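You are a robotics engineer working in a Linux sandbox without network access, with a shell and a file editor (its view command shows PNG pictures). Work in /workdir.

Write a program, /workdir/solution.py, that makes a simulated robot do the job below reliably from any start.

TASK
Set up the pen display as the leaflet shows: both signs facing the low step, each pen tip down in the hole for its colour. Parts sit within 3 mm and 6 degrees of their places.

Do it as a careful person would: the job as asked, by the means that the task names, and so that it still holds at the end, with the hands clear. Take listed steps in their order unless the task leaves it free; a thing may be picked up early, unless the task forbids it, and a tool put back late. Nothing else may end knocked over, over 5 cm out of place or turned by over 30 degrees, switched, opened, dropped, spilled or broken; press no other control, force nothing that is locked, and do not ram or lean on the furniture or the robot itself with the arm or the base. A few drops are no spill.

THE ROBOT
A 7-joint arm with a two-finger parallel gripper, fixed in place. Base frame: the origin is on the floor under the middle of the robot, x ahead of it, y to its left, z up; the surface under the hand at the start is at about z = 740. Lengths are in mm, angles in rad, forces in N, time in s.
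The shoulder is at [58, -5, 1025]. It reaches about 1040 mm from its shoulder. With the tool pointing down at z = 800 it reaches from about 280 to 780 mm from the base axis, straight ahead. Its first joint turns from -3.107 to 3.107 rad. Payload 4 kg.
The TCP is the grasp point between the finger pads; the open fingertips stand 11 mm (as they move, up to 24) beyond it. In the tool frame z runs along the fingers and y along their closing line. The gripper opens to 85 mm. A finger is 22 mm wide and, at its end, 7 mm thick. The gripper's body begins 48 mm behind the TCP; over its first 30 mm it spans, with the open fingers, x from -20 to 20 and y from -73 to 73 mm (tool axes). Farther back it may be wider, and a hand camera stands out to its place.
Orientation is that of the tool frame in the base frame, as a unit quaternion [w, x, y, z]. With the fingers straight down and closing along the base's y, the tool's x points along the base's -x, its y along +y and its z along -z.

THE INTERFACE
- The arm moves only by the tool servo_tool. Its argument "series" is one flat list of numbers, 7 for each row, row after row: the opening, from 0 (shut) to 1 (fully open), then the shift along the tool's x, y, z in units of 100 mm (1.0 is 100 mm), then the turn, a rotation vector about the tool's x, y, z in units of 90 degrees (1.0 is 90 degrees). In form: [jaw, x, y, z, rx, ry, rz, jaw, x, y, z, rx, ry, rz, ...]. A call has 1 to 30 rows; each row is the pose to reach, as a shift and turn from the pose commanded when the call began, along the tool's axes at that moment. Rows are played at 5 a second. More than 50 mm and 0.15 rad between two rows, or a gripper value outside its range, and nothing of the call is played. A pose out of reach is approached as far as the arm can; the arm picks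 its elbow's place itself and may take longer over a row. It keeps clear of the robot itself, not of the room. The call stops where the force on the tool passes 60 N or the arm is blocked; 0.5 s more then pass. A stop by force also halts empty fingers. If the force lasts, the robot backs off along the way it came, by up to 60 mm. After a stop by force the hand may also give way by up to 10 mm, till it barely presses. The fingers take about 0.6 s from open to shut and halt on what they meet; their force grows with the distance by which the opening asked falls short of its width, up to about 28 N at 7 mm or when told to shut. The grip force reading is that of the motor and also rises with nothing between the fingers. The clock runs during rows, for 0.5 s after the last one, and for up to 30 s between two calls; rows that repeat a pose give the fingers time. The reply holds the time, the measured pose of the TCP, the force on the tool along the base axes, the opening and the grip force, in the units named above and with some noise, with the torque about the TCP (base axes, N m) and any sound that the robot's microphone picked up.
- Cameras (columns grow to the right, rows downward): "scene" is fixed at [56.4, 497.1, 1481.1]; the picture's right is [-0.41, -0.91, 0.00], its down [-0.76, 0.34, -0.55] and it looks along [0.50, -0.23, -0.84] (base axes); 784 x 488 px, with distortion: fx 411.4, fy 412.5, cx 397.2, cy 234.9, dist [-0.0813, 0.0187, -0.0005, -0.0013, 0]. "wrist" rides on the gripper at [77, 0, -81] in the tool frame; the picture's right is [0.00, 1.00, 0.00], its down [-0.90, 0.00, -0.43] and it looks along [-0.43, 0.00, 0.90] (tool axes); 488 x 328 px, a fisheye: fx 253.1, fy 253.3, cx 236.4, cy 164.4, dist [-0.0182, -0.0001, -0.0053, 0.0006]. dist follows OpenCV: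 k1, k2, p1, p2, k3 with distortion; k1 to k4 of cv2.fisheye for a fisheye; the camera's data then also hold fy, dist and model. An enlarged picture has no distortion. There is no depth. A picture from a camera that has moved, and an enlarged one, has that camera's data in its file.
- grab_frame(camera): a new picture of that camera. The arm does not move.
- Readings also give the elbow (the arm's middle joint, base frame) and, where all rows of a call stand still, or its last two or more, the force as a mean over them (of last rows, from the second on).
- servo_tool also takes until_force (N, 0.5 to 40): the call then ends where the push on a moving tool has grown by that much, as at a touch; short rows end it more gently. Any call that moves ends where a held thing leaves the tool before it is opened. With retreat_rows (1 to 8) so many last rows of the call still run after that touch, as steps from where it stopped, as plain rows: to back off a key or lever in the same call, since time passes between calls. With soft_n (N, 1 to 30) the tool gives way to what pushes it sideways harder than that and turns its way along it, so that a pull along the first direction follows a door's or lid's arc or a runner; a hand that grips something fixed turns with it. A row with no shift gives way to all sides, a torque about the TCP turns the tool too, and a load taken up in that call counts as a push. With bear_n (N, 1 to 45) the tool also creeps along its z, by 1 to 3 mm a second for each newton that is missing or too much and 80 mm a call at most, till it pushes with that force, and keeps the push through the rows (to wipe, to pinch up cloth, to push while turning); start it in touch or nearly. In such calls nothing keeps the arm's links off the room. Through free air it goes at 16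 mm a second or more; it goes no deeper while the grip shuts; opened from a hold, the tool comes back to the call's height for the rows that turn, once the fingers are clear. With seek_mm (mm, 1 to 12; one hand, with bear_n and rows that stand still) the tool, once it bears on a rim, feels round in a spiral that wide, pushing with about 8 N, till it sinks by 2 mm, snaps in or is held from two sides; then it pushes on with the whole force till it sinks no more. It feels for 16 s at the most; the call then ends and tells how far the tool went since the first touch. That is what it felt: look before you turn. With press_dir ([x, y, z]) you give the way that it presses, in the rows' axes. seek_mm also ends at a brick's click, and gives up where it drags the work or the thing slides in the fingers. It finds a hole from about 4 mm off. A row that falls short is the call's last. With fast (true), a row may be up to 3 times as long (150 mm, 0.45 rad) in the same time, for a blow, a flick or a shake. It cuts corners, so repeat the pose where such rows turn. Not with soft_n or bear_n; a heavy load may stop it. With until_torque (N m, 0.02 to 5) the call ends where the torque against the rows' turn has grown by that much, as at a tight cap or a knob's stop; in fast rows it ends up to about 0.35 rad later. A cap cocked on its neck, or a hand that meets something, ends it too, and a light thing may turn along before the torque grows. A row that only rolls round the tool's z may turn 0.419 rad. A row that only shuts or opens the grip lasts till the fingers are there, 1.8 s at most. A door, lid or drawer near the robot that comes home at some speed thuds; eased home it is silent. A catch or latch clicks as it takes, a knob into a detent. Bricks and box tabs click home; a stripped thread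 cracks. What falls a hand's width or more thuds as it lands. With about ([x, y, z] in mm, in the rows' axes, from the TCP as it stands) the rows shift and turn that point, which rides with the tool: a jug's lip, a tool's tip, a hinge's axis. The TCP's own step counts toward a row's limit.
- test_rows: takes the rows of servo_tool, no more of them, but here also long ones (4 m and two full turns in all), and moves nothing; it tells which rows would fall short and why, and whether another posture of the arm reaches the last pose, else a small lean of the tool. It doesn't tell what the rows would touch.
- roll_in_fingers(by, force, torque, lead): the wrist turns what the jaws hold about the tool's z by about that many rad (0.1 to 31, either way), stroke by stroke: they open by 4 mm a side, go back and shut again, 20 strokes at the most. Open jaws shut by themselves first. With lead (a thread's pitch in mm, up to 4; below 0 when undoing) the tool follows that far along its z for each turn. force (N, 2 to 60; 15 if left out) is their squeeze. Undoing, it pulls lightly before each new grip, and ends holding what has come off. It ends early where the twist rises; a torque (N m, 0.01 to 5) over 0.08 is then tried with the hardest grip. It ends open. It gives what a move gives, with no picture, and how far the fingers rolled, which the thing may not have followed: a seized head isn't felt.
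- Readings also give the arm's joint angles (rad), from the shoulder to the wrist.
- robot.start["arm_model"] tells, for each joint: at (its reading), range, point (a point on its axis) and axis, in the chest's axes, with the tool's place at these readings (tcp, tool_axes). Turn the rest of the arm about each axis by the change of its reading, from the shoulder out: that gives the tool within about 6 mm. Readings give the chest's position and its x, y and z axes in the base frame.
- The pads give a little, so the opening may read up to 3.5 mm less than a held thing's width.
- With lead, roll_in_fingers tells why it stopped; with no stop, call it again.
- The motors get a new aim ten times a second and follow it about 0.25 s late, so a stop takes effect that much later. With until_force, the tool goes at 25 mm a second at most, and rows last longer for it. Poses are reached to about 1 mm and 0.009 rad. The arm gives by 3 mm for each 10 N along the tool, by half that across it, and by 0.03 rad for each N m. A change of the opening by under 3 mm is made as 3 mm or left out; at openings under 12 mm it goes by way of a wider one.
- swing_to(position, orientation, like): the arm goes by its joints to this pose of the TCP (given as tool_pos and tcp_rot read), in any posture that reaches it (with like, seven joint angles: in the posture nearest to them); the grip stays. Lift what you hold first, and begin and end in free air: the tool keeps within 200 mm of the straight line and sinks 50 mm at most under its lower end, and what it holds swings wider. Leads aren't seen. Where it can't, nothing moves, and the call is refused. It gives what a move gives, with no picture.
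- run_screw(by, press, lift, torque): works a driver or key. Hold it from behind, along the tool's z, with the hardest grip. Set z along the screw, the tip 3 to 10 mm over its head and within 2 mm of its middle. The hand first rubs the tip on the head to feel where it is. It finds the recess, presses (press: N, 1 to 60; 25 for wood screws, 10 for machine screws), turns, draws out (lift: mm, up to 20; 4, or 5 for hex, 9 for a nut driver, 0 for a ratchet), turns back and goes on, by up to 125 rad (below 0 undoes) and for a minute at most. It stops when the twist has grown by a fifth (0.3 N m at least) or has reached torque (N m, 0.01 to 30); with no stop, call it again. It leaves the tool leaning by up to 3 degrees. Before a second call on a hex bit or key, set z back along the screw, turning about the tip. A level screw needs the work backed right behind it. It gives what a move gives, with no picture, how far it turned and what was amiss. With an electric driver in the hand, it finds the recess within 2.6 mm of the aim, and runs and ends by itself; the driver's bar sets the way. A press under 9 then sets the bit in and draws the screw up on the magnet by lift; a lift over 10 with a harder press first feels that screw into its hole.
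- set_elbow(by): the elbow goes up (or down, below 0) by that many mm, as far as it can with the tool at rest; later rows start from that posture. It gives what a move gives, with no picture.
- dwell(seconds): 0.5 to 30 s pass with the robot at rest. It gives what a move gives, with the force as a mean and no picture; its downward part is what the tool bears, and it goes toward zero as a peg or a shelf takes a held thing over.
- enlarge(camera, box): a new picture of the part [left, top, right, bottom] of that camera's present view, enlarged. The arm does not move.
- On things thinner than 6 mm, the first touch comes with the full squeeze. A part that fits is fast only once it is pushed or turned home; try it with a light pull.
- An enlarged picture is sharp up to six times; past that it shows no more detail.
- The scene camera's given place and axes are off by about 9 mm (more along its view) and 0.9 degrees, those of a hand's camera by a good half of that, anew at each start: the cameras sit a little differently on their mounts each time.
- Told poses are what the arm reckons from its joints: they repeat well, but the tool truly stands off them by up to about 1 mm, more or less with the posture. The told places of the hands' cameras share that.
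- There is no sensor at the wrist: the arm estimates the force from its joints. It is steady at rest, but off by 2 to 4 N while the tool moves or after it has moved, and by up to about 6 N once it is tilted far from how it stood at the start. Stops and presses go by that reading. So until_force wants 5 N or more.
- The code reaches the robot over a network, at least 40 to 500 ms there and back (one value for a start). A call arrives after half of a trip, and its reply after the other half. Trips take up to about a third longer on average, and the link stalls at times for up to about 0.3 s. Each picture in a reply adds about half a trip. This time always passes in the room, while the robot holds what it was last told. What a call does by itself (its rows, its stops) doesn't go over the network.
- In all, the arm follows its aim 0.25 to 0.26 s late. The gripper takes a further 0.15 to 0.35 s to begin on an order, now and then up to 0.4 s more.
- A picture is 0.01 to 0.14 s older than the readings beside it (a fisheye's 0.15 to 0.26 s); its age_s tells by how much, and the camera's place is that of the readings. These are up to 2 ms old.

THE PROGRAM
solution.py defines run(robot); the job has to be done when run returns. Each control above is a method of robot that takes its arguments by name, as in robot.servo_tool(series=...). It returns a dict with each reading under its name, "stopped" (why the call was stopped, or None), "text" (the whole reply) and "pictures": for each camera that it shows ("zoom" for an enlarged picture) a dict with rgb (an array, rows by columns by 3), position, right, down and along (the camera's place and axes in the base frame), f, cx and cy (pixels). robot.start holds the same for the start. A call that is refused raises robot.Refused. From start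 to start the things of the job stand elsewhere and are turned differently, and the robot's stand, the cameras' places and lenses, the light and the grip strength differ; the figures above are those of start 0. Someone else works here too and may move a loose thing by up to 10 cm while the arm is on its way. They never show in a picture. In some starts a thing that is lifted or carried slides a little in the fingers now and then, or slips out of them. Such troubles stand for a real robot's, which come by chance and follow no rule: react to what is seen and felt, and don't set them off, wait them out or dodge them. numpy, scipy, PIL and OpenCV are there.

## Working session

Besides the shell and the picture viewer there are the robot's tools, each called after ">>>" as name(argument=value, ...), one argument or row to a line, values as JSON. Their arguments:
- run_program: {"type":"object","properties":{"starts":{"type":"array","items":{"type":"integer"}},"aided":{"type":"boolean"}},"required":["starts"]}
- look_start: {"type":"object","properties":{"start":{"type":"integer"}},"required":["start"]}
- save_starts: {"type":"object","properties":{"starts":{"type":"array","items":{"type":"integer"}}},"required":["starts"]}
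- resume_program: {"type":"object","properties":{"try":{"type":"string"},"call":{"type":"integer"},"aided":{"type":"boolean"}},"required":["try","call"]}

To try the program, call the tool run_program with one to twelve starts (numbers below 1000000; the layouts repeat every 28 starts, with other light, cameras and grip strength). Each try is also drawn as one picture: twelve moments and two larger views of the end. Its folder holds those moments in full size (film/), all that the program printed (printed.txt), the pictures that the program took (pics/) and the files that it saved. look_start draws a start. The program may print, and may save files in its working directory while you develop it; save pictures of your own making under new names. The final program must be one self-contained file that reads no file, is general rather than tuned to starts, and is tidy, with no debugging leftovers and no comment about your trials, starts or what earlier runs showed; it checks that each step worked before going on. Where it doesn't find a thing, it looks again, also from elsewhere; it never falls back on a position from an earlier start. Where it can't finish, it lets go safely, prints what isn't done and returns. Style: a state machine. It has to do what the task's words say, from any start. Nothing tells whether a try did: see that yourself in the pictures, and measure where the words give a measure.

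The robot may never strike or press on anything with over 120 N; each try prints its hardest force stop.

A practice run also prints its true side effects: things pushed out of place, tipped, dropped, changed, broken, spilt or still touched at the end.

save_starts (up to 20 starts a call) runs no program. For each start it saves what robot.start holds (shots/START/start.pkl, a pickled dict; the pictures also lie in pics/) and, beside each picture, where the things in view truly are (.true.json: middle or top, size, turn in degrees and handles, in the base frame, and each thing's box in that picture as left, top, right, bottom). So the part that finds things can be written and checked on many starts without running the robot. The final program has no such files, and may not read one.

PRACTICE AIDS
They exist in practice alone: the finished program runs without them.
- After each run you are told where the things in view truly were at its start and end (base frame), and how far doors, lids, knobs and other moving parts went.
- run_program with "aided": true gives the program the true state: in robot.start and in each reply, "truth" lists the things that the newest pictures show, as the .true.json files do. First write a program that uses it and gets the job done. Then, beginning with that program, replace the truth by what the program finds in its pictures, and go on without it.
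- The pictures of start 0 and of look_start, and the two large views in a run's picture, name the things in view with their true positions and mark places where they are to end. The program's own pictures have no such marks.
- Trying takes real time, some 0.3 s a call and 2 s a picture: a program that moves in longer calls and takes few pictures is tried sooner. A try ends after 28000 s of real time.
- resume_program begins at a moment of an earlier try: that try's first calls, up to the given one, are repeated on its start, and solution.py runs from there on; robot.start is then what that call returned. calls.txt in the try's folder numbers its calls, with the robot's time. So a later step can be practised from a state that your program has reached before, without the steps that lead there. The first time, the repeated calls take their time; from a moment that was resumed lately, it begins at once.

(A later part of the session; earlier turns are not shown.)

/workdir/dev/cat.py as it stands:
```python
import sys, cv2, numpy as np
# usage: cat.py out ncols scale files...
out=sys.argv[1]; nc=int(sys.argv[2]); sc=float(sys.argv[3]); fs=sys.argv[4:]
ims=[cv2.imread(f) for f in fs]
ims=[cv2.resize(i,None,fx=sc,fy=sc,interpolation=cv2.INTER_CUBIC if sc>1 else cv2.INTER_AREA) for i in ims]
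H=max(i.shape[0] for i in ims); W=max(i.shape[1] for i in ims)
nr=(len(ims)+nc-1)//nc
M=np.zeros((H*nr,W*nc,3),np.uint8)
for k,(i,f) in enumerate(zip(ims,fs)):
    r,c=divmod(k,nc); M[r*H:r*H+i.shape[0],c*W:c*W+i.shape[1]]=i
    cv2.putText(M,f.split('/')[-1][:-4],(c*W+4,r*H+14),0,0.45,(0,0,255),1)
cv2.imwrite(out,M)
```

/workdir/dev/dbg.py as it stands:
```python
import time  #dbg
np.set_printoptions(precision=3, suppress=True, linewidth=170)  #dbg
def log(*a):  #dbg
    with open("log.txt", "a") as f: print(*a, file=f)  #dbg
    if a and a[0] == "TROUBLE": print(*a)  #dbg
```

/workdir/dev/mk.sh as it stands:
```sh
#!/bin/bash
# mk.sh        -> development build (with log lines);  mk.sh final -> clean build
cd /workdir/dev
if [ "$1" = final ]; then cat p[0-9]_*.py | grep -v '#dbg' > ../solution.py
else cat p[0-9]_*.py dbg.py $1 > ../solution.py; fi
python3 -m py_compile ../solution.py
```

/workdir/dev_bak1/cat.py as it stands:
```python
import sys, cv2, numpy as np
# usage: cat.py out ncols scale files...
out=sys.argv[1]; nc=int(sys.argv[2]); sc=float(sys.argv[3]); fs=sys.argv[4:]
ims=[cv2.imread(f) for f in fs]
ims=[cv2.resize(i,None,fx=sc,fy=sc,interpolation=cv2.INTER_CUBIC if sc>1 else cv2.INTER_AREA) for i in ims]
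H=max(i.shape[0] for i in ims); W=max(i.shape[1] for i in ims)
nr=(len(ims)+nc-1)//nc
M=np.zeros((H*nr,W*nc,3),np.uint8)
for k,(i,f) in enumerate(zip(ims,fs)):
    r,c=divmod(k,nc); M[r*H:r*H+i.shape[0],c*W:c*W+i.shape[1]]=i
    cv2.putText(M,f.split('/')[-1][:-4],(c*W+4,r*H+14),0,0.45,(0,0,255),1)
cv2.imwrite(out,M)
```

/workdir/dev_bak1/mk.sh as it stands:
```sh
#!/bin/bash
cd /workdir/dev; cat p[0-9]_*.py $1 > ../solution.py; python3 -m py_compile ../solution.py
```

>>> run_program(
  starts=[0,5,21],
)

```text
start 0: the program crashed; ended at 63 s after 22 calls; force stops 0; side effects: none; picture: runs/011_start0/film.png
truly, at the start (base frame, mm): resin base middle [396.0, 83.0, 752.0], turned -9.0 degrees; stepped side middle [545.0, 426.0, 846.0], turned -105.0 degrees; stepped side middle [526.0, 354.0, 846.0], turned -105.0 degrees; riser block middle [526.0, 273.0, 777.0], turned 54.0 degrees; pen rail middle [367.0, 396.0, 770.0], turned -105.0 degrees; pen rail middle [422.0, 382.0, 770.0], turned -105.0 degrees; header sign middle [570.0, -180.0, 775.0], turned -90.0 degrees; price sign middle [505.0, -180.0, 766.0], turned -90.0 degrees; green click pen middle [365.0, -239.0, 830.0], turned -90.0 degrees; blue click pen middle [425.0, -179.0, 830.0], turned -90.0 degrees; purple click pen middle [364.0, -121.0, 830.0], turned -90.0 degrees; red click pen middle [424.0, -241.0, 830.0], turned -90.0 degrees; gold click pen middle [425.0, -119.0, 830.0], turned -90.0 degrees; pink click pen middle [365.0, -179.0, 830.0], turned -90.0 degrees; stand parts board middle [472.0, 368.0, 753.0], turned -105.0 degrees; pen display leaflet middle [773.0, 195.0, 873.0], turned -89.0 degrees
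truly, at the end (base frame, mm): resin base middle [396.0, 83.0, 752.0], turned -9.0 degrees; stepped side middle [545.0, 426.0, 846.0], turned -105.0 degrees; stepped side middle [526.0, 354.0, 846.0], turned -105.0 degrees; riser block middle [526.0, 273.0, 777.0], turned 54.0 degrees; pen rail middle [367.0, 396.0, 770.0], turned -105.0 degrees; pen rail middle [422.0, 382.0, 770.0], turned -105.0 degrees; header sign middle [570.0, -180.0, 775.0], turned -90.0 degrees; price sign middle [505.0, -180.0, 766.0], turned -90.0 degrees; green click pen middle [365.0, -239.0, 830.0], turned -90.0 degrees; blue click pen middle [425.0, -179.0, 830.0], turned -90.0 degrees; purple click pen middle [364.0, -121.0, 830.0], turned -90.0 degrees; red click pen middle [424.0, -241.0, 830.0], turned -90.0 degrees; gold click pen middle [425.0, -119.0, 830.0], turned -90.0 degrees; pink click pen middle [365.0, -179.0, 830.0], turned -90.0 degrees; pen and sign board middle [465.0, -180.0, 769.0], turned -90.0 degrees
Traceback (most recent call last):
  File "solution.py", line 1187, in run
    Job(robot).run()
    ~~~~~~~~~~~~~~^^
  File "solution.py", line 972, in run
    state = state()
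  File "solution.py", line 1073, in read_pen_board
    log(shares)  #dbg
    ~~~^^^^^^^^
  File "solution.py", line 1192, in log
    if a and a[0] == "TROUBLE": print(*a)  #dbg
             ^^^^^^^^^^^^^^^^^
ValueError: The truth value of an array with more than one element is ambiguous. Use a.any() or a.all()

start 5: the program crashed; ended at 64 s after 21 calls; force stops 0; side effects: none; picture: runs/011_start5/film.png
truly, at the start (base frame, mm): resin base middle [359.0, 425.0, 752.0], turned 88.0 degrees; stepped side middle [85.0, 668.0, 846.0], turned -41.0 degrees; stepped side middle [141.0, 619.0, 846.0], turned -41.0 degrees; riser block middle [197.0, 576.0, 777.0], turned 49.0 degrees; pen rail middle [34.0, 494.0, 770.0], turned -41.0 degrees; pen rail middle [72.0, 538.0, 770.0], turned -41.0 degrees; header sign middle [601.0, 276.0, 775.0], turned -45.0 degrees; price sign middle [555.0, 230.0, 766.0], turned -45.0 degrees; green click pen middle [497.0, 89.0, 830.0], turned -45.0 degrees; blue click pen middle [497.0, 174.0, 830.0], turned -45.0 degrees; purple click pen middle [414.0, 172.0, 830.0], turned -45.0 degrees; red click pen middle [541.0, 129.0, 830.0], turned -45.0 degrees; gold click pen middle [455.0, 216.0, 830.0], turned -45.0 degrees; pink click pen middle [455.0, 131.0, 830.0], turned -45.0 degrees; pen and sign board middle [527.0, 202.0, 769.0], turned -45.0 degrees
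truly, at the end (base frame, mm): resin base middle [359.0, 425.0, 752.0], turned 88.0 degrees; stepped side middle [85.0, 668.0, 846.0], turned -41.0 degrees; stepped side middle [141.0, 619.0, 846.0], turned -41.0 degrees; riser block middle [197.0, 576.0, 777.0], turned 49.0 degrees; pen rail middle [34.0, 494.0, 770.0], turned -41.0 degrees; pen rail middle [72.0, 538.0, 770.0], turned -41.0 degrees; header sign middle [601.0, 276.0, 775.0], turned -45.0 degrees; price sign middle [555.0, 230.0, 766.0], turned -45.0 degrees; green click pen middle [497.0, 89.0, 830.0], turned -45.0 degrees; blue click pen middle [497.0, 174.0, 830.0], turned -45.0 degrees; purple click pen middle [414.0, 172.0, 830.0], turned -45.0 degrees; red click pen middle [541.0, 129.0, 830.0], turned -45.0 degrees; gold click pen middle [455.0, 216.0, 830.0], turned -45.0 degrees; pink click pen middle [455.0, 131.0, 830.0], turned -45.0 degrees; pen and sign board middle [527.0, 202.0, 769.0], turned -45.0 degrees; pen display leaflet middle [576.0, 591.0, 873.0], turned -42.0 degrees
Traceback (most recent call last):
  File "solution.py", line 1187, in run
    Job(robot).run()
    ~~~~~~~~~~~~~~^^
  File "solution.py", line 972, in run
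    state = state()
  File "solution.py", line 1073, in read_pen_board
    log(shares)  #dbg
    ~~~^^^^^^^^
  File "solution.py", line 1192, in log
    if a and a[0] == "TROUBLE": print(*a)  #dbg
             ^^^^^^^^^^^^^^^^^
ValueError: The truth value of an array with more than one element is ambiguous. Use a.any() or a.all()

start 21: the program crashed; ended at 66 s after 23 calls; force stops 0; side effects: none; picture: runs/011_start21/film.png
truly, at the start (base frame, mm): resin base middle [483.0, 320.0, 752.0], turned 33.0 degrees; stepped side middle [218.0, 581.0, 846.0], turned -48.0 degrees; stepped side middle [269.0, 526.0, 846.0], turned -48.0 degrees; riser block middle [367.0, 466.0, 777.0], turned 171.0 degrees; pen rail middle [147.0, 415.0, 770.0], turned -48.0 degrees; pen rail middle [190.0, 454.0, 770.0], turned -48.0 degrees; header sign middle [708.0, 169.0, 775.0], turned -50.0 degrees; price sign middle [658.0, 127.0, 766.0], turned -50.0 degrees; green click pen middle [589.0, -8.0, 830.0], turned -50.0 degrees; blue click pen middle [596.0, 76.0, 830.0], turned -50.0 degrees; purple click pen middle [512.0, 81.0, 830.0], turned -50.0 degrees; red click pen middle [636.0, 28.0, 830.0], turned -50.0 degrees; gold click pen middle [557.0, 122.0, 830.0], turned -50.0 degrees; pink click pen middle [550.0, 38.0, 830.0], turned -50.0 degrees; pen and sign board middle [628.0, 101.0, 769.0], turned -50.0 degrees
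truly, at the end (base frame, mm): resin base middle [483.0, 320.0, 752.0], turned 33.0 degrees; stepped side middle [218.0, 581.0, 846.0], turned -48.0 degrees; stepped side middle [269.0, 526.0, 846.0], turned -48.0 degrees; riser block middle [367.0, 466.0, 777.0], turned 171.0 degrees; pen rail middle [147.0, 415.0, 770.0], turned -48.0 degrees; pen rail middle [190.0, 454.0, 770.0], turned -48.0 degrees; header sign middle [708.0, 169.0, 775.0], turned -50.0 degrees; price sign middle [658.0, 127.0, 766.0], turned -50.0 degrees; green click pen middle [589.0, -8.0, 830.0], turned -50.0 degrees; blue click pen middle [596.0, 76.0, 830.0], turned -50.0 degrees; purple click pen middle [512.0, 81.0, 830.0], turned -50.0 degrees; red click pen middle [636.0, 28.0, 830.0], turned -50.0 degrees; gold click pen middle [557.0, 122.0, 830.0], turned -50.0 degrees; pink click pen middle [550.0, 38.0, 830.0], turned -50.0 degrees; pen and sign board middle [628.0, 101.0, 769.0], turned -50.0 degrees; pen display leaflet middle [719.0, 444.0, 873.0], turned -46.0 degrees
Traceback (most recent call last):
  File "solution.py", line 1187, in run
    Job(robot).run()
    ~~~~~~~~~~~~~~^^
  File "solution.py", line 972, in run
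    state = state()
  File "solution.py", line 1073, in read_pen_board
    log(shares)  #dbg
    ~~~^^^^^^^^
  File "solution.py", line 1192, in log
    if a and a[0] == "TROUBLE": print(*a)  #dbg
             ^^^^^^^^^^^^^^^^^
ValueError: The truth value of an array with more than one element is ambiguous. Use a.any() or a.all()
```

```bash
cd /workdir/dev; sed -i 's/if a and a\[0\] == "TROUBLE"/if str(a[0]) == "TROUBLE"/' dbg.py; ./mk.sh; wc -l ../solution.py; cat ../runs/011_start*/log.txt
```

```text
1192 ../solution.py
[0] calibrate 
  base [395.192  83.822 764.004   0.      0.     -0.165] residual 0.30493101215322027 [ 0.504 -3.99   2.338  0.004 -0.005 -0.004]
[32] find_boards 
  board pen board [ 463.792 -179.342  757.495    0.       0.001   -1.572] 0.91 1887
  board parts board [472.333 369.142 757.679  -0.      0.     -1.834] 0.86 2764
[32] read_pen_board 
  holder pen board [-0.355  1.115  0.272  0.     0.    -0.001] 0.93 750
  holder pen board [-0.241 -0.171 -0.179 -0.     0.001 -0.   ] 0.97 735
[[0.    0.    0.543 0.    0.    0.   ]
 [0.005 0.    0.    0.    0.881 0.   ]
 [0.74  0.001 0.    0.    0.009 0.   ]
 [0.112 0.571 0.    0.033 0.011 0.695]
 [0.01  0.101 0.114 0.916 0.001 0.152]
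 [0.075 0.44  0.    0.    0.006 0.108]]
[0] calibrate 
  base [482.932 320.138 763.989   0.     -0.      0.566] residual 0.5965946146205091 [-4.393  0.743 -8.98  -0.001 -0.001  0.001]
[38] find_boards 
  board pen board [627.064 100.423 757.997  -0.      0.     -0.873] 0.91 1809
  board parts board [227.462 488.462 757.746  -0.      0.     -0.836] 0.85 1823
[38] read_pen_board 
  holder pen board [ 0.017  0.547 -0.072 -0.    -0.    -0.   ] 0.96 766
  holder pen board [-0.476 -0.046 -0.598 -0.001  0.     0.001] 0.94 716
[[0.    0.    0.562 0.    0.    0.   ]
 [0.001 0.    0.    0.    0.904 0.   ]
 [0.495 0.    0.    0.    0.004 0.   ]
 [0.147 0.725 0.001 0.045 0.01  0.721]
 [0.002 0.063 0.143 0.875 0.013 0.124]
 [0.161 0.345 0.    0.    0.001 0.105]]
[0] calibrate 
  base [358.776 425.152 764.003   0.     -0.      1.538] residual 0.3588578006539513 [-2.109 -0.126  1.851 -0.016 -0.002  0.004]
[34] find_boards 
  board pen board [525.969 201.358 757.455  -0.      0.     -0.789] 0.82 1440
  board parts board [105.036 577.711 757.641   0.002  -0.     -0.714] 0.84 2008
[34] read_pen_board 
  holder pen board [ 0.298  0.597  0.463  0.001  0.    -0.   ] 0.94 695
  holder pen board [-0.214  0.407 -0.133 -0.     0.     0.   ] 0.93 647
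[[0.    0.    0.493 0.    0.    0.   ]
 [0.018 0.    0.001 0.    0.902 0.   ]
 [0.631 0.    0.    0.    0.006 0.   ]
 [0.082 0.603 0.    0.022 0.006 0.69 ]
 [0.001 0.057 0.089 0.959 0.007 0.107]
 [0.082 0.526 0.    0.    0.001 0.229]]
```

>>> run_program(
  starts=[0,5],
)

```text
start 0: the program ran to its end; ended at 421 s after 228 calls; force stops 0; side effects: pd blue is still touched; picture: runs/012_start0/film.png
truly, at the start (base frame, mm): resin base middle [396.0, 83.0, 752.0], turned -9.0 degrees; stepped side middle [545.0, 426.0, 846.0], turned -105.0 degrees; stepped side middle [526.0, 354.0, 846.0], turned -105.0 degrees; riser block middle [526.0, 273.0, 777.0], turned 54.0 degrees; pen rail middle [367.0, 396.0, 770.0], turned -105.0 degrees; pen rail middle [422.0, 382.0, 770.0], turned -105.0 degrees; header sign middle [570.0, -180.0, 775.0], turned -90.0 degrees; price sign middle [505.0, -180.0, 766.0], turned -90.0 degrees; green click pen middle [365.0, -239.0, 830.0], turned -90.0 degrees; blue click pen middle [425.0, -179.0, 830.0], turned -90.0 degrees; purple click pen middle [364.0, -121.0, 830.0], turned -90.0 degrees; red click pen middle [424.0, -241.0, 830.0], turned -90.0 degrees; gold click pen middle [425.0, -119.0, 830.0], turned -90.0 degrees; pink click pen middle [365.0, -179.0, 830.0], turned -90.0 degrees; stand parts board middle [472.0, 368.0, 753.0], turned -105.0 degrees; pen display leaflet middle [773.0, 195.0, 873.0], turned -89.0 degrees
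truly, at the end (base frame, mm): resin base middle [396.0, 83.0, 752.0], turned -9.0 degrees; stepped side middle [470.0, 72.0, 852.0], turned -9.0 degrees; stepped side middle [322.0, 97.0, 852.0], turned -9.0 degrees; riser block middle [400.0, 107.0, 777.0], turned -9.0 degrees; pen rail middle [392.0, 65.0, 822.0], turned 173.0 degrees; pen rail middle [400.0, 107.0, 848.0], turned 171.0 degrees; header sign middle [405.0, 140.0, 953.0], turned -9.0 degrees; price sign middle [387.0, 30.0, 784.0], turned -9.0 degrees; green click pen middle [359.0, 116.0, 862.0], turned -99.0 degrees; blue click pen middle [399.0, 106.0, 929.0], turned -100.0 degrees; purple click pen middle [364.0, -121.0, 830.0], turned -90.0 degrees; red click pen middle [424.0, -241.0, 830.0], turned -90.0 degrees; gold click pen middle [425.0, -119.0, 830.0], turned -90.0 degrees; pink click pen middle [365.0, -179.0, 830.0], turned -90.0 degrees; stand parts board middle [472.0, 368.0, 753.0], turned -105.0 degrees; pen and sign board middle [465.0, -180.0, 769.0], turned -90.0 degrees
TROUBLE it does not go in

start 5: the program ran to its end; ended at 530 s after 249 calls; force stops 0; side effects: none; picture: runs/012_start5/film.png
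truly, at the start (base frame, mm): resin base middle [359.0, 425.0, 752.0], turned 88.0 degrees; stepped side middle [85.0, 668.0, 846.0], turned -41.0 degrees; stepped side middle [141.0, 619.0, 846.0], turned -41.0 degrees; riser block middle [197.0, 576.0, 777.0], turned 49.0 degrees; pen rail middle [34.0, 494.0, 770.0], turned -41.0 degrees; pen rail middle [72.0, 538.0, 770.0], turned -41.0 degrees; header sign middle [601.0, 276.0, 775.0], turned -45.0 degrees; price sign middle [555.0, 230.0, 766.0], turned -45.0 degrees; green click pen middle [497.0, 89.0, 830.0], turned -45.0 degrees; blue click pen middle [497.0, 174.0, 830.0], turned -45.0 degrees; purple click pen middle [414.0, 172.0, 830.0], turned -45.0 degrees; red click pen middle [541.0, 129.0, 830.0], turned -45.0 degrees; gold click pen middle [455.0, 216.0, 830.0], turned -45.0 degrees; pink click pen middle [455.0, 131.0, 830.0], turned -45.0 degrees; pen and sign board middle [527.0, 202.0, 769.0], turned -45.0 degrees
truly, at the end (base frame, mm): resin base middle [359.0, 425.0, 752.0], turned 88.0 degrees; stepped side middle [360.0, 500.0, 852.0], turned 88.0 degrees; stepped side middle [356.0, 350.0, 852.0], turned 89.0 degrees; riser block middle [335.0, 425.0, 777.0], turned 88.0 degrees; pen rail middle [379.0, 424.0, 822.0], turned -90.0 degrees; pen rail middle [334.0, 425.0, 848.0], turned -92.0 degrees; header sign middle [302.0, 426.0, 953.0], turned 88.0 degrees; price sign middle [413.0, 423.0, 784.0], turned 88.0 degrees; green click pen middle [332.0, 384.0, 862.0], turned -2.0 degrees; blue click pen middle [333.0, 427.0, 862.0], turned -2.0 degrees; purple click pen middle [334.0, 466.0, 862.0], turned -2.0 degrees; red click pen middle [378.0, 383.0, 830.0], turned -1.0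 degrees; gold click pen middle [378.0, 424.0, 830.0], turned -92.0 degrees; pink click pen middle [378.0, 464.0, 830.0], turned -2.0 degrees; pen display leaflet middle [576.0, 591.0, 873.0], turned -42.0 degrees
```

```bash
cd /workdir; sed -n '12,400p' runs/012_start5/log.txt | cut -c1-150 | awk '/take|carry|release|choose/ && /^\[/ {next} {print}' | head -175
```

```text
 [0.076 0.597 0.    0.022 0.006 0.687]
 [0.001 0.064 0.097 0.959 0.008 0.104]
 [0.077 0.529 0.    0.    0.002 0.238]]
  print 0.013576013036072254 0.02946135774254799
  print 0.054543387144804 0.05819622427225113
[64] find_riser 
  holder parts board [-0.353 -1.097 -0.383 -0.     0.001  0.   ] 0.86 1133
  riser [195.679 577.289 758.594   0.039   0.003   0.856] 1.0 248
[71] approach left side
  grasp (0, 0.0, np.float64(15.0), np.float64(26.2), -109)
  part [ 0.07  -0.695 -0.055  0.     0.003 -0.001] 0.92 219
  grip 5.9 [ 0.5 -2.   0. ] [ 0.201 -0.631  0.432 -0.003  0.002  0.003]
  lifted 5.9 [ 0.2 -0.2 -1. ] None
  way 17.8 level 880 pull 0
[104] insert left side
  part [-0.196  1.213  0.44   0.002  0.002 -0.003] 0.89 81
  holder base [ 0.08  -0.659 -0.024  0.    -0.     0.   ] 1.0 282
  hover [ 1.005 -0.008 16.953  0.    -0.005 -0.005] [-0.6 -0.4 -0.6]
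  down  [ 0.103  0.169 -0.441 -0.004 -0.003 -0.001] [-0.096 -0.103  2.   ] None
  part [-0.047 -0.101 -0.126  0.     0.002 -0.001] 0.76 67
  part [ 0.023 -0.01  -1.488 -0.018  0.    -0.002] 0.8 70
  seen  [ 0.056  0.068 -0.567 -0.003 -0.001 -0.002]
  left  20.1 [ 0.2 -0.2 -0.7] None
[115] check left side
  part [-0.279 -0.027 -0.076  0.     0.004  0.   ] 0.89 149
  check True [-0.279 -0.027 -0.076  0.     0.004  0.   ]
[115] approach right side
  grasp (0, 0.0, np.float64(26.4), np.float64(26.2), -64)
  way 22.0 level 987 pull 0
  part [ 0.295 -0.881 -0.022  0.     0.003 -0.001] 0.95 231
  grip 5.9 [ 1.5 -1.2 -0.3] [ 0.234 -0.093 -0.835  0.003  0.     0.001]
  lifted 5.9 [ 0.1  0.1 -0.4] None
  way 18.0 level 881 pull 0
[145] insert right side
  part [-0.2    1.207  0.475  0.003  0.001 -0.001] 0.74 69
  part [-0.186  1.192  0.492  0.003  0.001 -0.001] 0.74 69
  holder base [ 0.24   0.734  0.066 -0.    -0.     0.   ] 0.88 329
  hover [ 0.356  0.437 16.765 -0.003 -0.001 -0.001] [ 0.4 -0.6 -0.3]
  down  [ 0.911  0.558 13.706  0.003 -0.003  0.001] [-0.993 -0.234  1.3  ] stopped in row 6: the force on
  part [ 0.092 -0.301  0.097 -0.002 -0.001  0.001] 0.71 66
  part [ 0.093 -0.311  0.22  -0.001 -0.001  0.001] 0.72 68
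  seen  [ 1.003  0.257 13.802  0.002 -0.003  0.001]
[152] insert right side
  part [ 0.137  0.399 -0.16   0.004  0.    -0.   ] 0.76 71
  part [ 0.147  0.425 -0.296  0.003  0.    -0.001] 0.72 67
  holder base [ 0.057  0.132 -0.04  -0.    -0.     0.   ] 0.91 337
  hover [ 0.396  0.067 16.536  0.004 -0.003  0.001] [ 0.   0.5 -0.9]
  down  [-0.37   0.342 -0.312  0.002  0.001 -0.001] [-0.986 -0.434  2.6  ] None
  part [-0.242 -0.178  0.093 -0.005 -0.    -0.001] 0.76 71
  part [-0.2   -0.176  0.088 -0.005 -0.    -0.001] 0.76 71
  seen  [-0.613  0.165 -0.22  -0.004  0.001 -0.002]
  left  20.1 [-0.8 -0.8 -1.9] None
[163] check right side
  part [-0.182 -0.053 -0.091  0.     0.001 -0.004] 0.86 120
  check True [-0.182 -0.053 -0.091  0.     0.001 -0.004]
[163] approach riser
  grasp (0, np.float64(0.0), np.float64(22.2), np.float64(6.0), -141)
  way 18.1 level 995 pull 0
  part [ 0.066 -0.135 -0.341 -0.001  0.007 -0.003] 0.97 181
  grip 36.3 [ 0.4 -0.2 -0.5] [ 0.123  0.157  0.276  0.    -0.005 -0.003]
  lifted 36.3 [ 0.6 -1.  -2.6] None
  way 18.1 level 1013 pull 0
[183] insert riser
  part [-0.247  0.663 -0.252  0.     0.002  0.   ] 0.66 77
  part [ 0.442  0.75  -1.18   0.003 -0.017  0.   ] 0.72 86
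  holder base [-0.78  -0.116 -0.021 -0.     0.    -0.002] 0.78 192
  hover [ 0.168 -0.439  8.679 -0.003 -0.003 -0.001] [ 0.3 -0.2 -1.1]
  down  [-0.452  0.199  0.382  0.003 -0.003  0.002] [-0.496 -0.118  2.6  ] None
  part [ 0.384 -0.099 -0.305 -0.    -0.003 -0.002] 0.84 87
  seen  [-0.067  0.101  0.078  0.003 -0.007 -0.   ]
  left  43.6 [ 0.2 -1.1 -0.6] None
[193] check riser
  part [-0.489  0.175 -0.396 -0.    -0.     0.   ] 0.99 170
  check True [-0.489  0.175 -0.396 -0.    -0.     0.   ]
[193] approach low rail
  grasp (1, np.float64(3.1), np.float64(2.0), np.float64(14.0), -181)
  way 22.7 level 954 pull 0
  part [ 1.059  0.005  0.281  0.     0.    -0.002] 1.0 255
  grip 36.0 [-0.1 -0.9 -0.9] [ 0.565  0.625 -0.626  0.    -0.    -0.002]
  lifted 36.0 [ 0.5 -0.3 -2.3] None
  way 18.0 level 991 pull 0
[215] insert low rail
  part [ 0.547 -0.534  0.715 -0.001 -0.007  0.001] 0.77 104
  part [ 0.544 -0.54   0.796 -0.003 -0.009  0.001] 0.76 102
  holder base [ 0.467  0.088  0.126 -0.     0.    -0.   ] 0.91 383
  hover [-0.913 -0.075 14.896 -0.001 -0.004 -0.002] [ 0.7 -1.8 -0.5]
  down  [ 0.271 -0.267 -0.199  0.003 -0.002  0.   ] [-0.489 -0.318  2.5  ] None
  part [ 0.057  0.315 -0.199  0.001 -0.001 -0.004] 0.76 94
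  part [ 0.066  0.271 -0.221  0.001 -0.002 -0.005] 0.75 92
  seen  [ 0.328  0.049 -0.396  0.004 -0.003 -0.003]
  left  43.9 [-0.1  0.  -0.6] None
[226] check low rail
  part [ 0.345  0.014 -0.287  0.     0.001 -0.004] 0.94 214
  check True [ 0.345  0.014 -0.287  0.     0.001 -0.004]
[226] approach high rail
  grasp (1, np.float64(3.1), np.float64(6.3), np.float64(7.0), -185)
  way 24.3 level 992 pull 0
  part [ 0.812  0.225  0.454 -0.     0.001 -0.002] 0.99 254
  grip 36.0 [ 0.5 -1.1  0.1] [ 0.113 -0.255  0.744  0.003  0.007  0.   ]
  lifted 36.0 [ 0.  -0.2 -2.5] None
  way 18.0 level 989 pull 0
[248] insert high rail
  part [ 0.736 -0.535  0.023 -0.001 -0.001  0.002] 0.69 92
  part [ 0.744 -0.519  0.014 -0.002 -0.     0.002] 0.68 90
  holder base [-0.288  0.25  -0.101 -0.001 -0.    -0.   ] 0.81 278
  hover [-0.112  0.044 15.546  0.    -0.004 -0.005] [ 1.2 -0.1 -1.3]
  down  [ 0.028  0.321 -0.339  0.    -0.001  0.001] [-0.342 -1.613  2.3  ] None
  part [-0.178 -0.269  0.053 -0.001  0.001 -0.001] 0.84 97
  seen  [-0.149  0.052 -0.286 -0.     0.001 -0.   ]
  left  43.9 [ 1.2 -0.6 -0.8] None
[258] check high rail
  part [-0.157  0.169 -0.543  0.     0.001 -0.003] 0.96 216
  check True [-0.157  0.169 -0.543  0.     0.001 -0.003]
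[258] approach price sign
  grasp (0, 0.0, np.float64(1.5), np.float64(-3.6), -153)
  way 29.3 level 942 pull 0
  part [ 0.089 -0.131  0.077  0.002  0.    -0.   ] 0.98 175
  grip 4.0 [-0.1 -0.6  0.7] [-0.273 -0.874 -0.477  0.006 -0.001 -0.005]
  lifted 4.0 [ 0.9 -0.2 -1.3] None
  way 18.7 level 886 pull 0
[281] insert price sign
  part [ 0.292  0.58  -0.083  0.002 -0.001 -0.   ] 0.91 93
  holder base [ 0.468 -0.327  0.198 -0.     0.    -0.001] 0.86 430
  hover [ 0.323  0.398 24.747  0.005 -0.    -0.   ] [ 0.  -0.5 -0.3]
  down  [ 0.527 -0.759  2.031  0.001 -0.002 -0.003] [0.6   0.022 5.5  ] None
  part [-0.56   0.097  0.017  0.     0.002  0.002] 0.82 83
  seen  [-0.033 -0.66   2.047  0.001 -0.    -0.001]
  left  9.9 [ 0.   0.6 -1.5] None
[292] check price sign
  part [-0.451  0.258 -0.016 -0.003 -0.     0.001] 1.0 101
  check True [-0.451  0.258 -0.016 -0.003 -0.     0.001]
[292] approach header sign
  grasp (0, 0.0, np.float64(20.2), 30.0, -106)
  way 22.5 level 867 pull 0
  part [-0.334 -0.198  0.075 -0.004 -0.     0.   ] 0.98 119
  grip 4.0 [-0.5 -0.3  0.6] [-0.554 -0.344 -0.58   0.002  0.001 -0.005]
  lifted 4.0 [ 0.6 -0.1 -1.4] None
  way 18.0 level 1024 pull 0
[315] insert header sign
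  part [-0.014  0.314 -0.361 -0.003  0.001  0.002] 0.78 81
  part [ 1.423  0.271 -3.947 -0.003 -0.026  0.002] 0.75 79
  holder base [-0.664  0.166 -0.458  0.001 -0.     0.002] 0.73 611
  hover [-0.516  0.207 26.759  0.005 -0.005  0.003] [ 0.6 -0.6 -0.5]
  down  [ 0.153 -0.518 -1.721 -0.003 -0.002  0.003] [-0.183 -0.507 -1.1  ] None
  part [ 0.214 -0.017 -0.207 -0.002  0.002 -0.   ] 0.72 72
  part [ 2.406 -0.075 -2.721 -0.002 -0.041  0.001] 0.76 77
  seen  [ 0.368 -0.535 -1.927 -0.005 -0.001  0.003]
  left  18.2 [-0.8 -1.7 -0.8] None
[327] check header sign
  part [ 0.173 -0.176 -0.009 -0.002  0.    -0.   ] 0.94 159
  check True [ 0.173 -0.176 -0.009 -0.002  0.    -0.   ]
[327] approach green pen
  grasp (0, np.float64(4.7), np.float64(11.3), np.float64(3.0), -177)
  way 30.0 level 1037 pull 0
  part [ 0.366 -0.174  0.012  0.003  0.003  0.   ] 0.6 52
  part [ 0.822 -0.125 -0.01   0.003 -0.     0.   ] 0.69 60
  grip 11.2 [-0.3 -0.9 -0.1] [ 0.076 -0.155 -0.165  0.     0.003 -0.002]
  lifted 11.2 [-0.2 -0.2 -1. ] None
  way 16.4 level 1055 pull 0
[350] insert green pen
  part [ 0.521 -0.433 -0.043 -0.002 -0.003 -0.   ] 0.7 51
  part [ 0.921 -0.402  0.773 -0.001 -0.007 -0.   ] 0.68 50
  holder base [ 0.47  -0.038  0.021 -0.    -0.     0.   ] 0.7 887
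  hover [-0.16   0.724 66.722  0.002 -0.001 -0.002] [-0.8 -0.5 -0.5]
  down  [ 0.392  0.147  1.922  0.002  0.001 -0.002] [-1.52   0.548  4.8  ] None
  part [ 0.487 -0.039  0.    -0.    -0.002 -0.   ] 0.86 19
  part [ 1.01  -0.017  0.004 -0.    -0.005 -0.   ] 0.86 19
  seen  [ 0.392  0.147  1.922  0.002  0.001 -0.002]
  left  19.1 [-0.1  0.  -1.7] None
[363] check green pen
  part [-0.035  0.061 -0.009  0.    -0.    -0.   ] 0.5 33
  part [-0.224  1.131  0.764  0.012 -0.032 -0.001] 0.56 38
  check True [-0.035  0.061 -0.009  0.    -0.    -0.   ]
[363] approach blue pen
  grasp (0, np.float64(4.7), np.float64(11.3), np.float64(1.5), -147)
```

View /workdir/runs/012_start5/film.png

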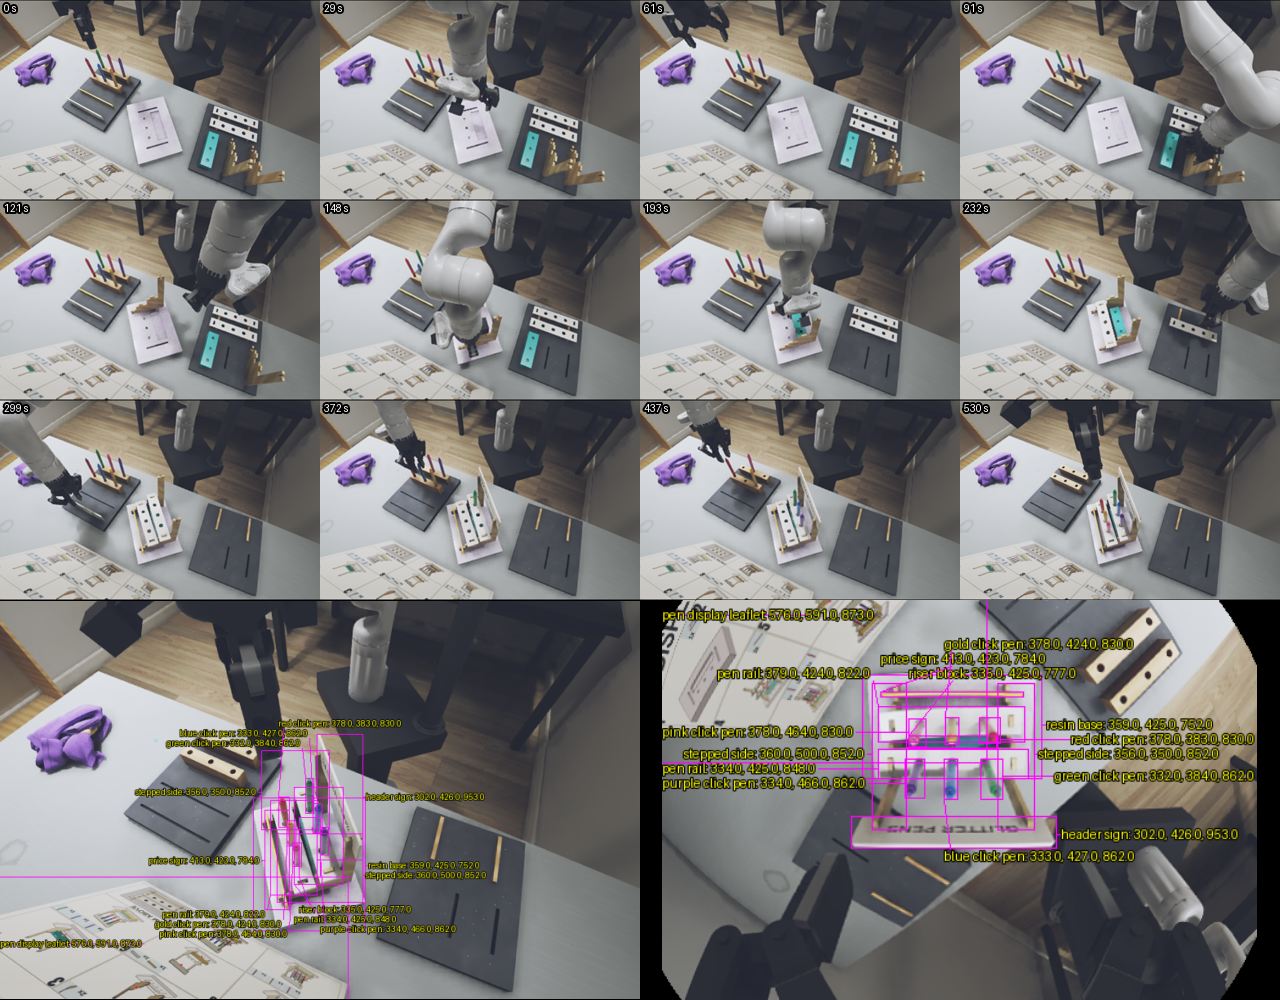

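```bash
cd /workdir/runs/012_start5; ls pics | grep png | tr '\n' ' '; grep -n "" calls.txt | awk '$2>275 && $2<320' | cut -d: -f2 | tr '\n' ';'
```

```text
000_scene.png 000_wrist.png 004_wrist.png 005_zoom.png 008_wrist.png 009_zoom.png 012_wrist.png 013_zoom.png 015_zoom.png 018_zoom.png 021_zoom.png 024_zoom.png 028_zoom.png 032_zoom.png 033_wrist.png 039_zoom.png 048_zoom.png 049_zoom.png 053_zoom.png 057_zoom.png 061_zoom.png 070_zoom.png 071_zoom.png 075_zoom.png 077_zoom.png 078_zoom.png 082_zoom.png 085_zoom.png 088_zoom.png 096_zoom.png 097_zoom.png 100_zoom.png 104_zoom.png 107_zoom.png 115_zoom.png 117_zoom.png 120_zoom.png 123_zoom.png 127_zoom.png 135_zoom.png 136_zoom.png 139_zoom.png 142_zoom.png 146_zoom.png 154_zoom.png 155_zoom.png 158_zoom.png 161_zoom.png 165_zoom.png 173_zoom.png 174_zoom.png 177_zoom.png 180_zoom.png 184_zoom.png 191_zoom.png 192_zoom.png 196_zoom.png 199_zoom.png 201_zoom.png 209_zoom.png 210_zoom.png 213_zoom.png 217_zoom.png 219_zoom.png 227_zoom.png 228_zoom.png 231_zoom.png 234_zoom.png 237_zoom.png 245_zoom.png 246_zoom.png 249_zoom.png 253_zoom.png 255_zoom.png 261_zoom.png 262_zoom.png 266_zoom.png 269_zoom.png 271_zoom.png 278_zoom.png 279_zoom.png 283_zoom.png 286_zoom.png 288_zoom.png 124 279.1 s servo_tool;125 280.9 s servo_tool;126 281.3 s enlarge;127 282.0 s enlarge;128 283.8 s servo_tool;129 287.7 s servo_tool;130 288.1 s enlarge;131 290.3 s servo_tool;132 292.3 s servo_tool;133 292.6 s enlarge;134 298.8 s servo_tool;135 300.0 s servo_tool;136 300.4 s enlarge;137 302.1 s servo_tool;138 304.3 s servo_tool;139 306.2 s servo_tool;140 307.6 s servo_tool;141 312.8 s servo_tool;142 315.3 s servo_tool;143 315.6 s enlarge;144 316.4 s enlarge;145 318.4 s servo_tool;
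```

```bash
cd /workdir/runs/012_start5/pics; python3 /workdir/dev/cat.py /workdir/dev/a.png 3 1 155_zoom.png 158_zoom.png 161_zoom.png 174_zoom.png 288_zoom.png 028_zoom.png
```

```text
(no output)
```

View /workdir/dev/a.png

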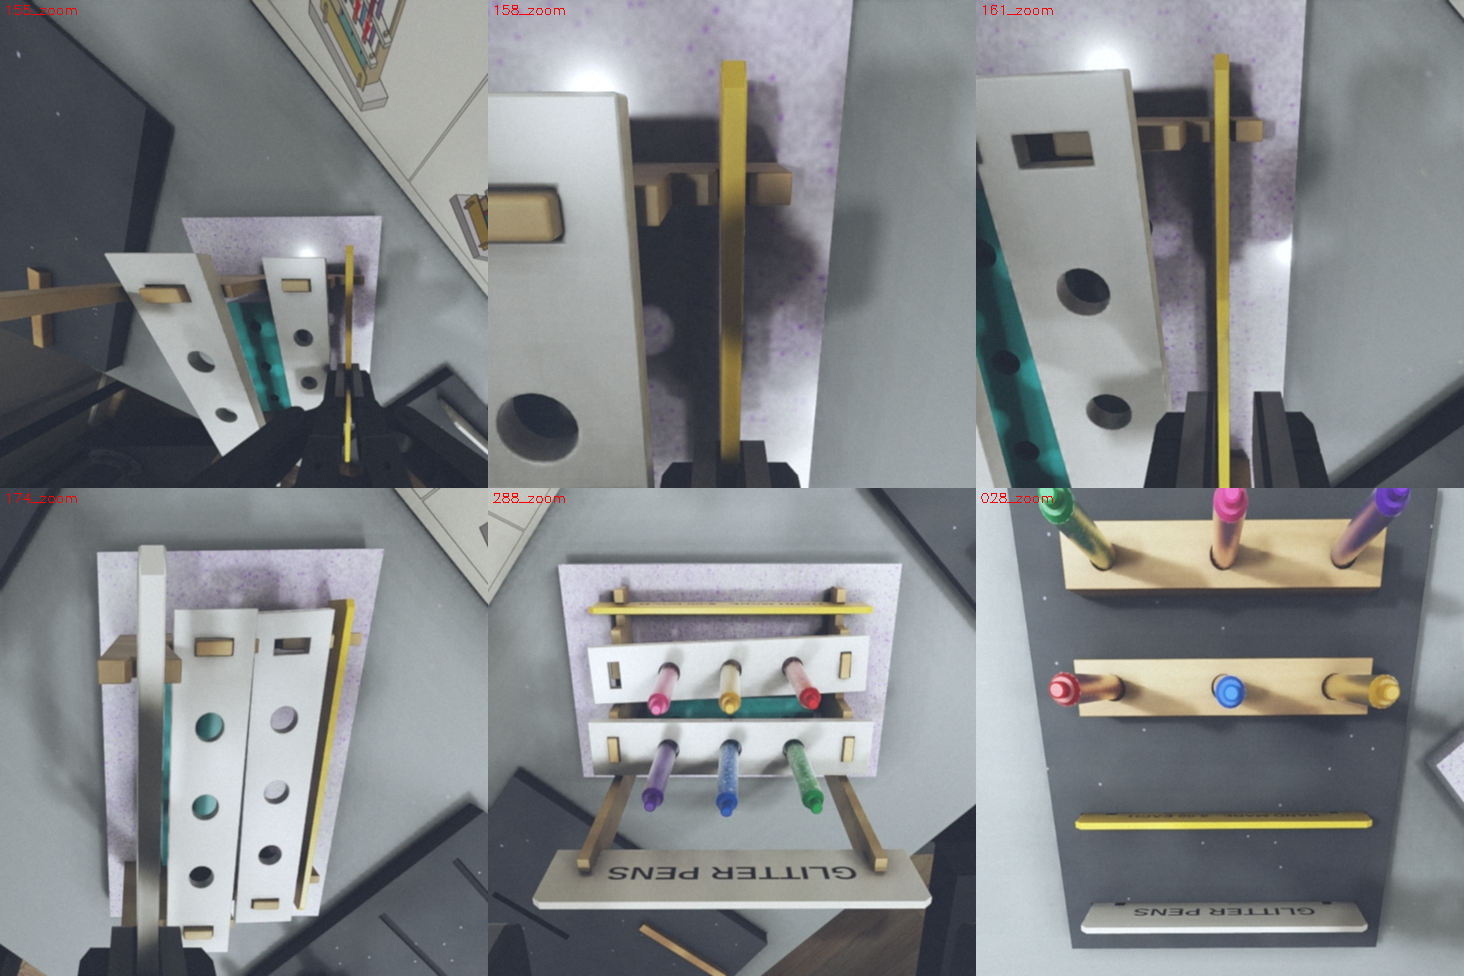

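```bash
cd /workdir; grep -n "print\|riser \[" runs/012_start0/log.txt; grep -c "insert" runs/012_start0/log.txt; grep "insert" runs/012_start0/log.txt | tr '\n' ';'; echo; sed -n '/approach green/,$p' runs/012_start0/log.txt | cut -c1-150 | head -60; sed -n '/approach blue/,$p' runs/012_start5/log.txt | grep "part\|down\|holder" | cut -c1-130 | head -60
```

```text
15:  print 0.00979264359921217 0.03670409321784973
16:  print 0.06540944427251816 0.07232889533042908
19:  riser [525.823 273.147 758.161  -0.032  -0.013   0.941] 0.99 233
18
[103] insert left side;[145] insert right side;[178] insert riser;[207] insert low rail;[236] insert high rail;[266] insert price sign;[273] insert price sign;[281] insert price sign;[289] insert price sign;[319] insert header sign;[350] insert green pen;[380] insert blue pen;[386] insert blue pen;[392] insert blue pen;[398] insert blue pen;[404] insert blue pen;[409] insert blue pen;[415] insert blue pen;
[330] approach green pen
  grasp (0, np.float64(4.7), np.float64(11.3), np.float64(3.0), -278)
  way 30.0 level 1035 pull 0
  part [ 1.908  0.438 -0.156  0.005  0.021 -0.   ] 0.63 54
  part [ 3.434  0.445  0.902  0.005  0.015 -0.   ] 0.76 67
[336] take green pen
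  grip 11.1 [-2.1 -0.6  1. ] [ 0.194 -0.05  -0.977  0.005  0.002 -0.001]
  lifted 11.1 [-0.1  0.1 -1.4] None
[344] carry green pen
  way 16.4 level 1056 pull 0
[350] insert green pen
  part [-0.981  0.054  0.268  0.001  0.007  0.   ] 0.7 51
  part [-0.689  0.062  1.258  0.001  0.01  -0.   ] 0.69 50
  holder base [ 0.03  -0.371  0.116  0.001  0.     0.   ] 0.71 890
  hover [-0.74   0.028 66.182  0.003  0.004  0.002] [-0.7 -0.8  1.9]
  down  [ 1.573  0.53   3.081  0.005 -0.003  0.002] [-1.181 -2.024  1.7  ] stopped in row 18: the force o
  part [ 0.334 -0.073  0.012 -0.    -0.001 -0.   ] 0.81 22
  seen  [ 1.908  0.458  3.094  0.004 -0.004  0.002]
[358] release green pen
  left  19.2 [-1.7  0.6 -0.4] None
[362] check green pen
  part [ 0.235 -0.227  0.034  0.001  0.     0.   ] 0.73 48
  part [ 1.079 -0.25   0.826  0.    -0.01   0.003] 0.76 52
  check True [ 0.235 -0.227  0.034  0.001  0.     0.   ]
[362] choose green pen
[362] approach blue pen
  grasp (0, np.float64(4.7), np.float64(11.3), np.float64(1.5), -262)
  way 20.8 level 1014 pull 0
  part [ 1.917  0.16  -0.015  0.004  0.02   0.   ] 0.64 55
  part [3.084 0.201 0.648 0.004 0.014 0.   ] 0.74 65
[367] take blue pen
  grip 11.1 [-1.  -1.8  1.6] [-0.041 -0.906 -0.421  0.005  0.007 -0.001]
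  lifted 11.1 [ 0.6 -1.1 -0.1] None
[375] carry blue pen
  way 16.4 level 1055 pull 0
[380] insert blue pen
  part [-6.877  0.203  0.429  0.001  0.036  0.   ] 0.48 33
  part [-14.733   0.091   3.025   0.001   0.118   0.001] 0.59 39
  holder base [ 0.007  0.342  0.267  0.001  0.    -0.   ] 0.77 1054
  hover [-0.208  0.699 66.22   0.001 -0.001  0.001] [-0.3 -1.7  0.9]
  down  [-0.663  1.243 65.919  0.003  0.    -0.001] [-0.573 -1.415  0.3  ] stopped in row 3: the force on
  part [ 0.255  0.047  0.022  0.001 -0.001 -0.   ] 0.52 35
  part [-2.033  0.071  2.306  0.001  0.031  0.   ] 0.46 30
  seen  [-0.408  1.29  65.941  0.004 -0.    -0.001]
[386] insert blue pen
  part [ 1.931 -0.386 -0.1   -0.002 -0.011 -0.   ] 0.46 31
  part [ 0.879 -0.384  1.951 -0.002  0.003 -0.   ] 0.47 31
  holder base [ 0.085 -0.337  0.01  -0.    -0.    -0.   ] 0.75 999
  hover [-0.361 -0.133 66.93   0.001 -0.001  0.001] [-1.6 -1.6 -0.2]
  down  [-0.072  0.027 65.83   0.001 -0.001 -0.001] [-0.968 -0.873  1.   ] stopped in row 3: the force on
  part [-0.012 -0.02   0.015  0.    -0.     0.   ] 0.43 29
  part [ 0.299 -0.497  0.921 -0.004  0.016  0.   ] 0.59 40
  seen  [ 0.227 -0.471 66.751 -0.003  0.015 -0.001]
[392] insert blue pen
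  part [-0.221  0.322  0.09   0.001  0.003  0.   ] 0.5 34
  part [-0.381  0.152 -0.271 -0.001  0.016  0.   ] 0.51 36
  holder base [ 0.179  0.203  0.166 -0.     0.     0.   ] 0.74 982
  hover [ 0.283 -0.248 67.214 -0.005  0.002  0.002] [-0.4 -1.2  1.7]
  down  [-0.445 -0.15  66.214 -0.005  0.002 -0.001] [-0.507 -1.809  2.4  ] stopped in row 3: the force on
  part [-0.    -0.089  0.027 -0.001  0.     0.   ] 0.51 35
  part [ 1.49   0.01  -0.131  0.006  0.017 -0.   ] 0.67 58
  part [ 3.218 -0.123  0.685  0.005  0.005 -0.   ] 0.72 63
  part [-0.111  0.017 -0.039 -0.    -0.     0.   ] 0.68 51
  part [-0.345  0.036 -0.782  0.    -0.002  0.   ] 0.71 53
  holder base [-0.028  0.152  0.282  0.    -0.     0.   ] 0.76 1023
  down  [ 1.62  -0.264  1.506 -0.004 -0.009 -0.005] [-0.476 -0.717  0.2  ] stopped in row 19: the force o
  part [ 0.335 -0.045 -0.001 -0.    -0.001 -0.   ] 0.58 15
  part [ 4.671 -0.179  0.121 -0.001 -0.025 -0.   ] 0.74 23
  part [ 0.062  0.049 -0.014  0.001  0.    -0.   ] 0.48 32
  part [ 0.217 -0.374  1.382 -0.004  0.011 -0.001] 0.71 48
  part [ 0.704 -1.122 -0.089  0.016  0.01   0.   ] 0.45 39
  part [ 2.04  -0.705  0.1    0.017  0.017 -0.   ] 0.57 50
  part [-0.448  0.951  0.301  0.005  0.007  0.   ] 0.71 53
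  part [-3.085  1.018  3.308  0.005  0.044  0.   ] 0.62 45
  holder base [-0.006  0.396  0.109 -0.    -0.    -0.   ] 0.73 903
  down  [ 0.192  0.143  2.05  -0.    -0.    -0.002] [-0.724  0.675  6.   ] None
  part [ 0.161 -0.963  0.001 -0.004 -0.    -0.   ] 0.86 19
  part [ 3.149 -0.215  0.012 -0.001 -0.019 -0.   ] 0.69 18
  part [-1.639 -0.029  0.467 -0.016 -0.022  0.   ] 0.38 26
  part [ 0.241 -0.146  0.    -0.018 -0.     0.   ] 0.6 40
  part [ 0.444 -0.536 -0.103  0.016  0.008  0.   ] 0.45 39
  part [4.439 0.502 0.912 0.015 0.025 0.   ] 0.74 65
  part [-3.615 -0.19   0.369 -0.001  0.021  0.   ] 0.75 54
  part [-4.047 -0.227 -0.478 -0.002  0.03   0.   ] 0.74 53
  holder base [ 0.121 -0.251 -0.249 -0.     0.    -0.   ] 0.66 643
  down  [ 0.648 -0.     3.221 -0.003 -0.     0.004] [-0.824  0.672  1.1  ] stopped in row 19: the force o
  part [ 1.403  0.395 -0.014  0.002 -0.006 -0.   ] 0.8 20
  part [-0.362  0.328  0.004 -0.001 -0.004  0.   ] 0.67 44
  part [ 0.048  0.353  0.639 -0.    -0.012 -0.002] 0.71 48
  part [ 0.638 -0.164 -0.003  0.002 -0.017  0.   ] 0.76 66
  part [ 0.766 -0.007  0.084  0.004 -0.018  0.   ] 0.68 59
  part [-0.513  0.469 -0.036  0.002  0.001 -0.   ] 0.63 47
  part [-0.504  0.721  0.759  0.001  0.001 -0.   ] 0.69 52
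  holder base [ 0.104  0.044  0.004 -0.    -0.     0.001] 0.68 665
  down  [-0.397  1.081  2.086  0.001  0.    -0.004] [-1.15   1.462  2.9  ] None
  part [ 0.545  1.302 -0.007  0.005 -0.002  0.   ] 0.65 15
  part [ 1.28  -4.464 -0.155 -0.029 -0.007  0.   ] 0.81 17
  part [ 1.029 -0.808  0.081  0.009 -0.012 -0.   ] 0.64 43
  part [ 1.23  -0.549 -1.003  0.013 -0.014  0.001] 0.7 46
  part [ 0.741 -0.697 -0.032  0.012  0.007 -0.   ] 0.67 58
  part [3.473 0.042 0.574 0.014 0.013 0.   ] 0.74 65
  part [ 0.737  0.717  0.043  0.005 -0.002 -0.   ] 0.62 48
  part [ 0.616  0.71   0.728  0.004  0.005 -0.   ] 0.64 49
  holder base [-0.38   0.46   0.381 -0.    -0.001 -0.   ] 0.68 625
  down  [-0.098 -0.079  1.448 -0.003 -0.     0.001] [-1.536  1.049  5.1  ] None
  part [ 1.132 -0.298  0.003 -0.001 -0.005 -0.   ] 0.72 18
  part [ 7.001  0.145 -0.223  0.001 -0.042 -0.   ] 0.61 17
  part [-0.198 -0.109  0.103 -0.004 -0.003  0.   ] 0.58 38
  part [ 1.734 -0.577  2.066 -0.007 -0.001  0.004] 0.59 40
  holder base [ 0.37  -0.5   -0.355 -0.001 -0.001 -0.   ] 0.68 970
```

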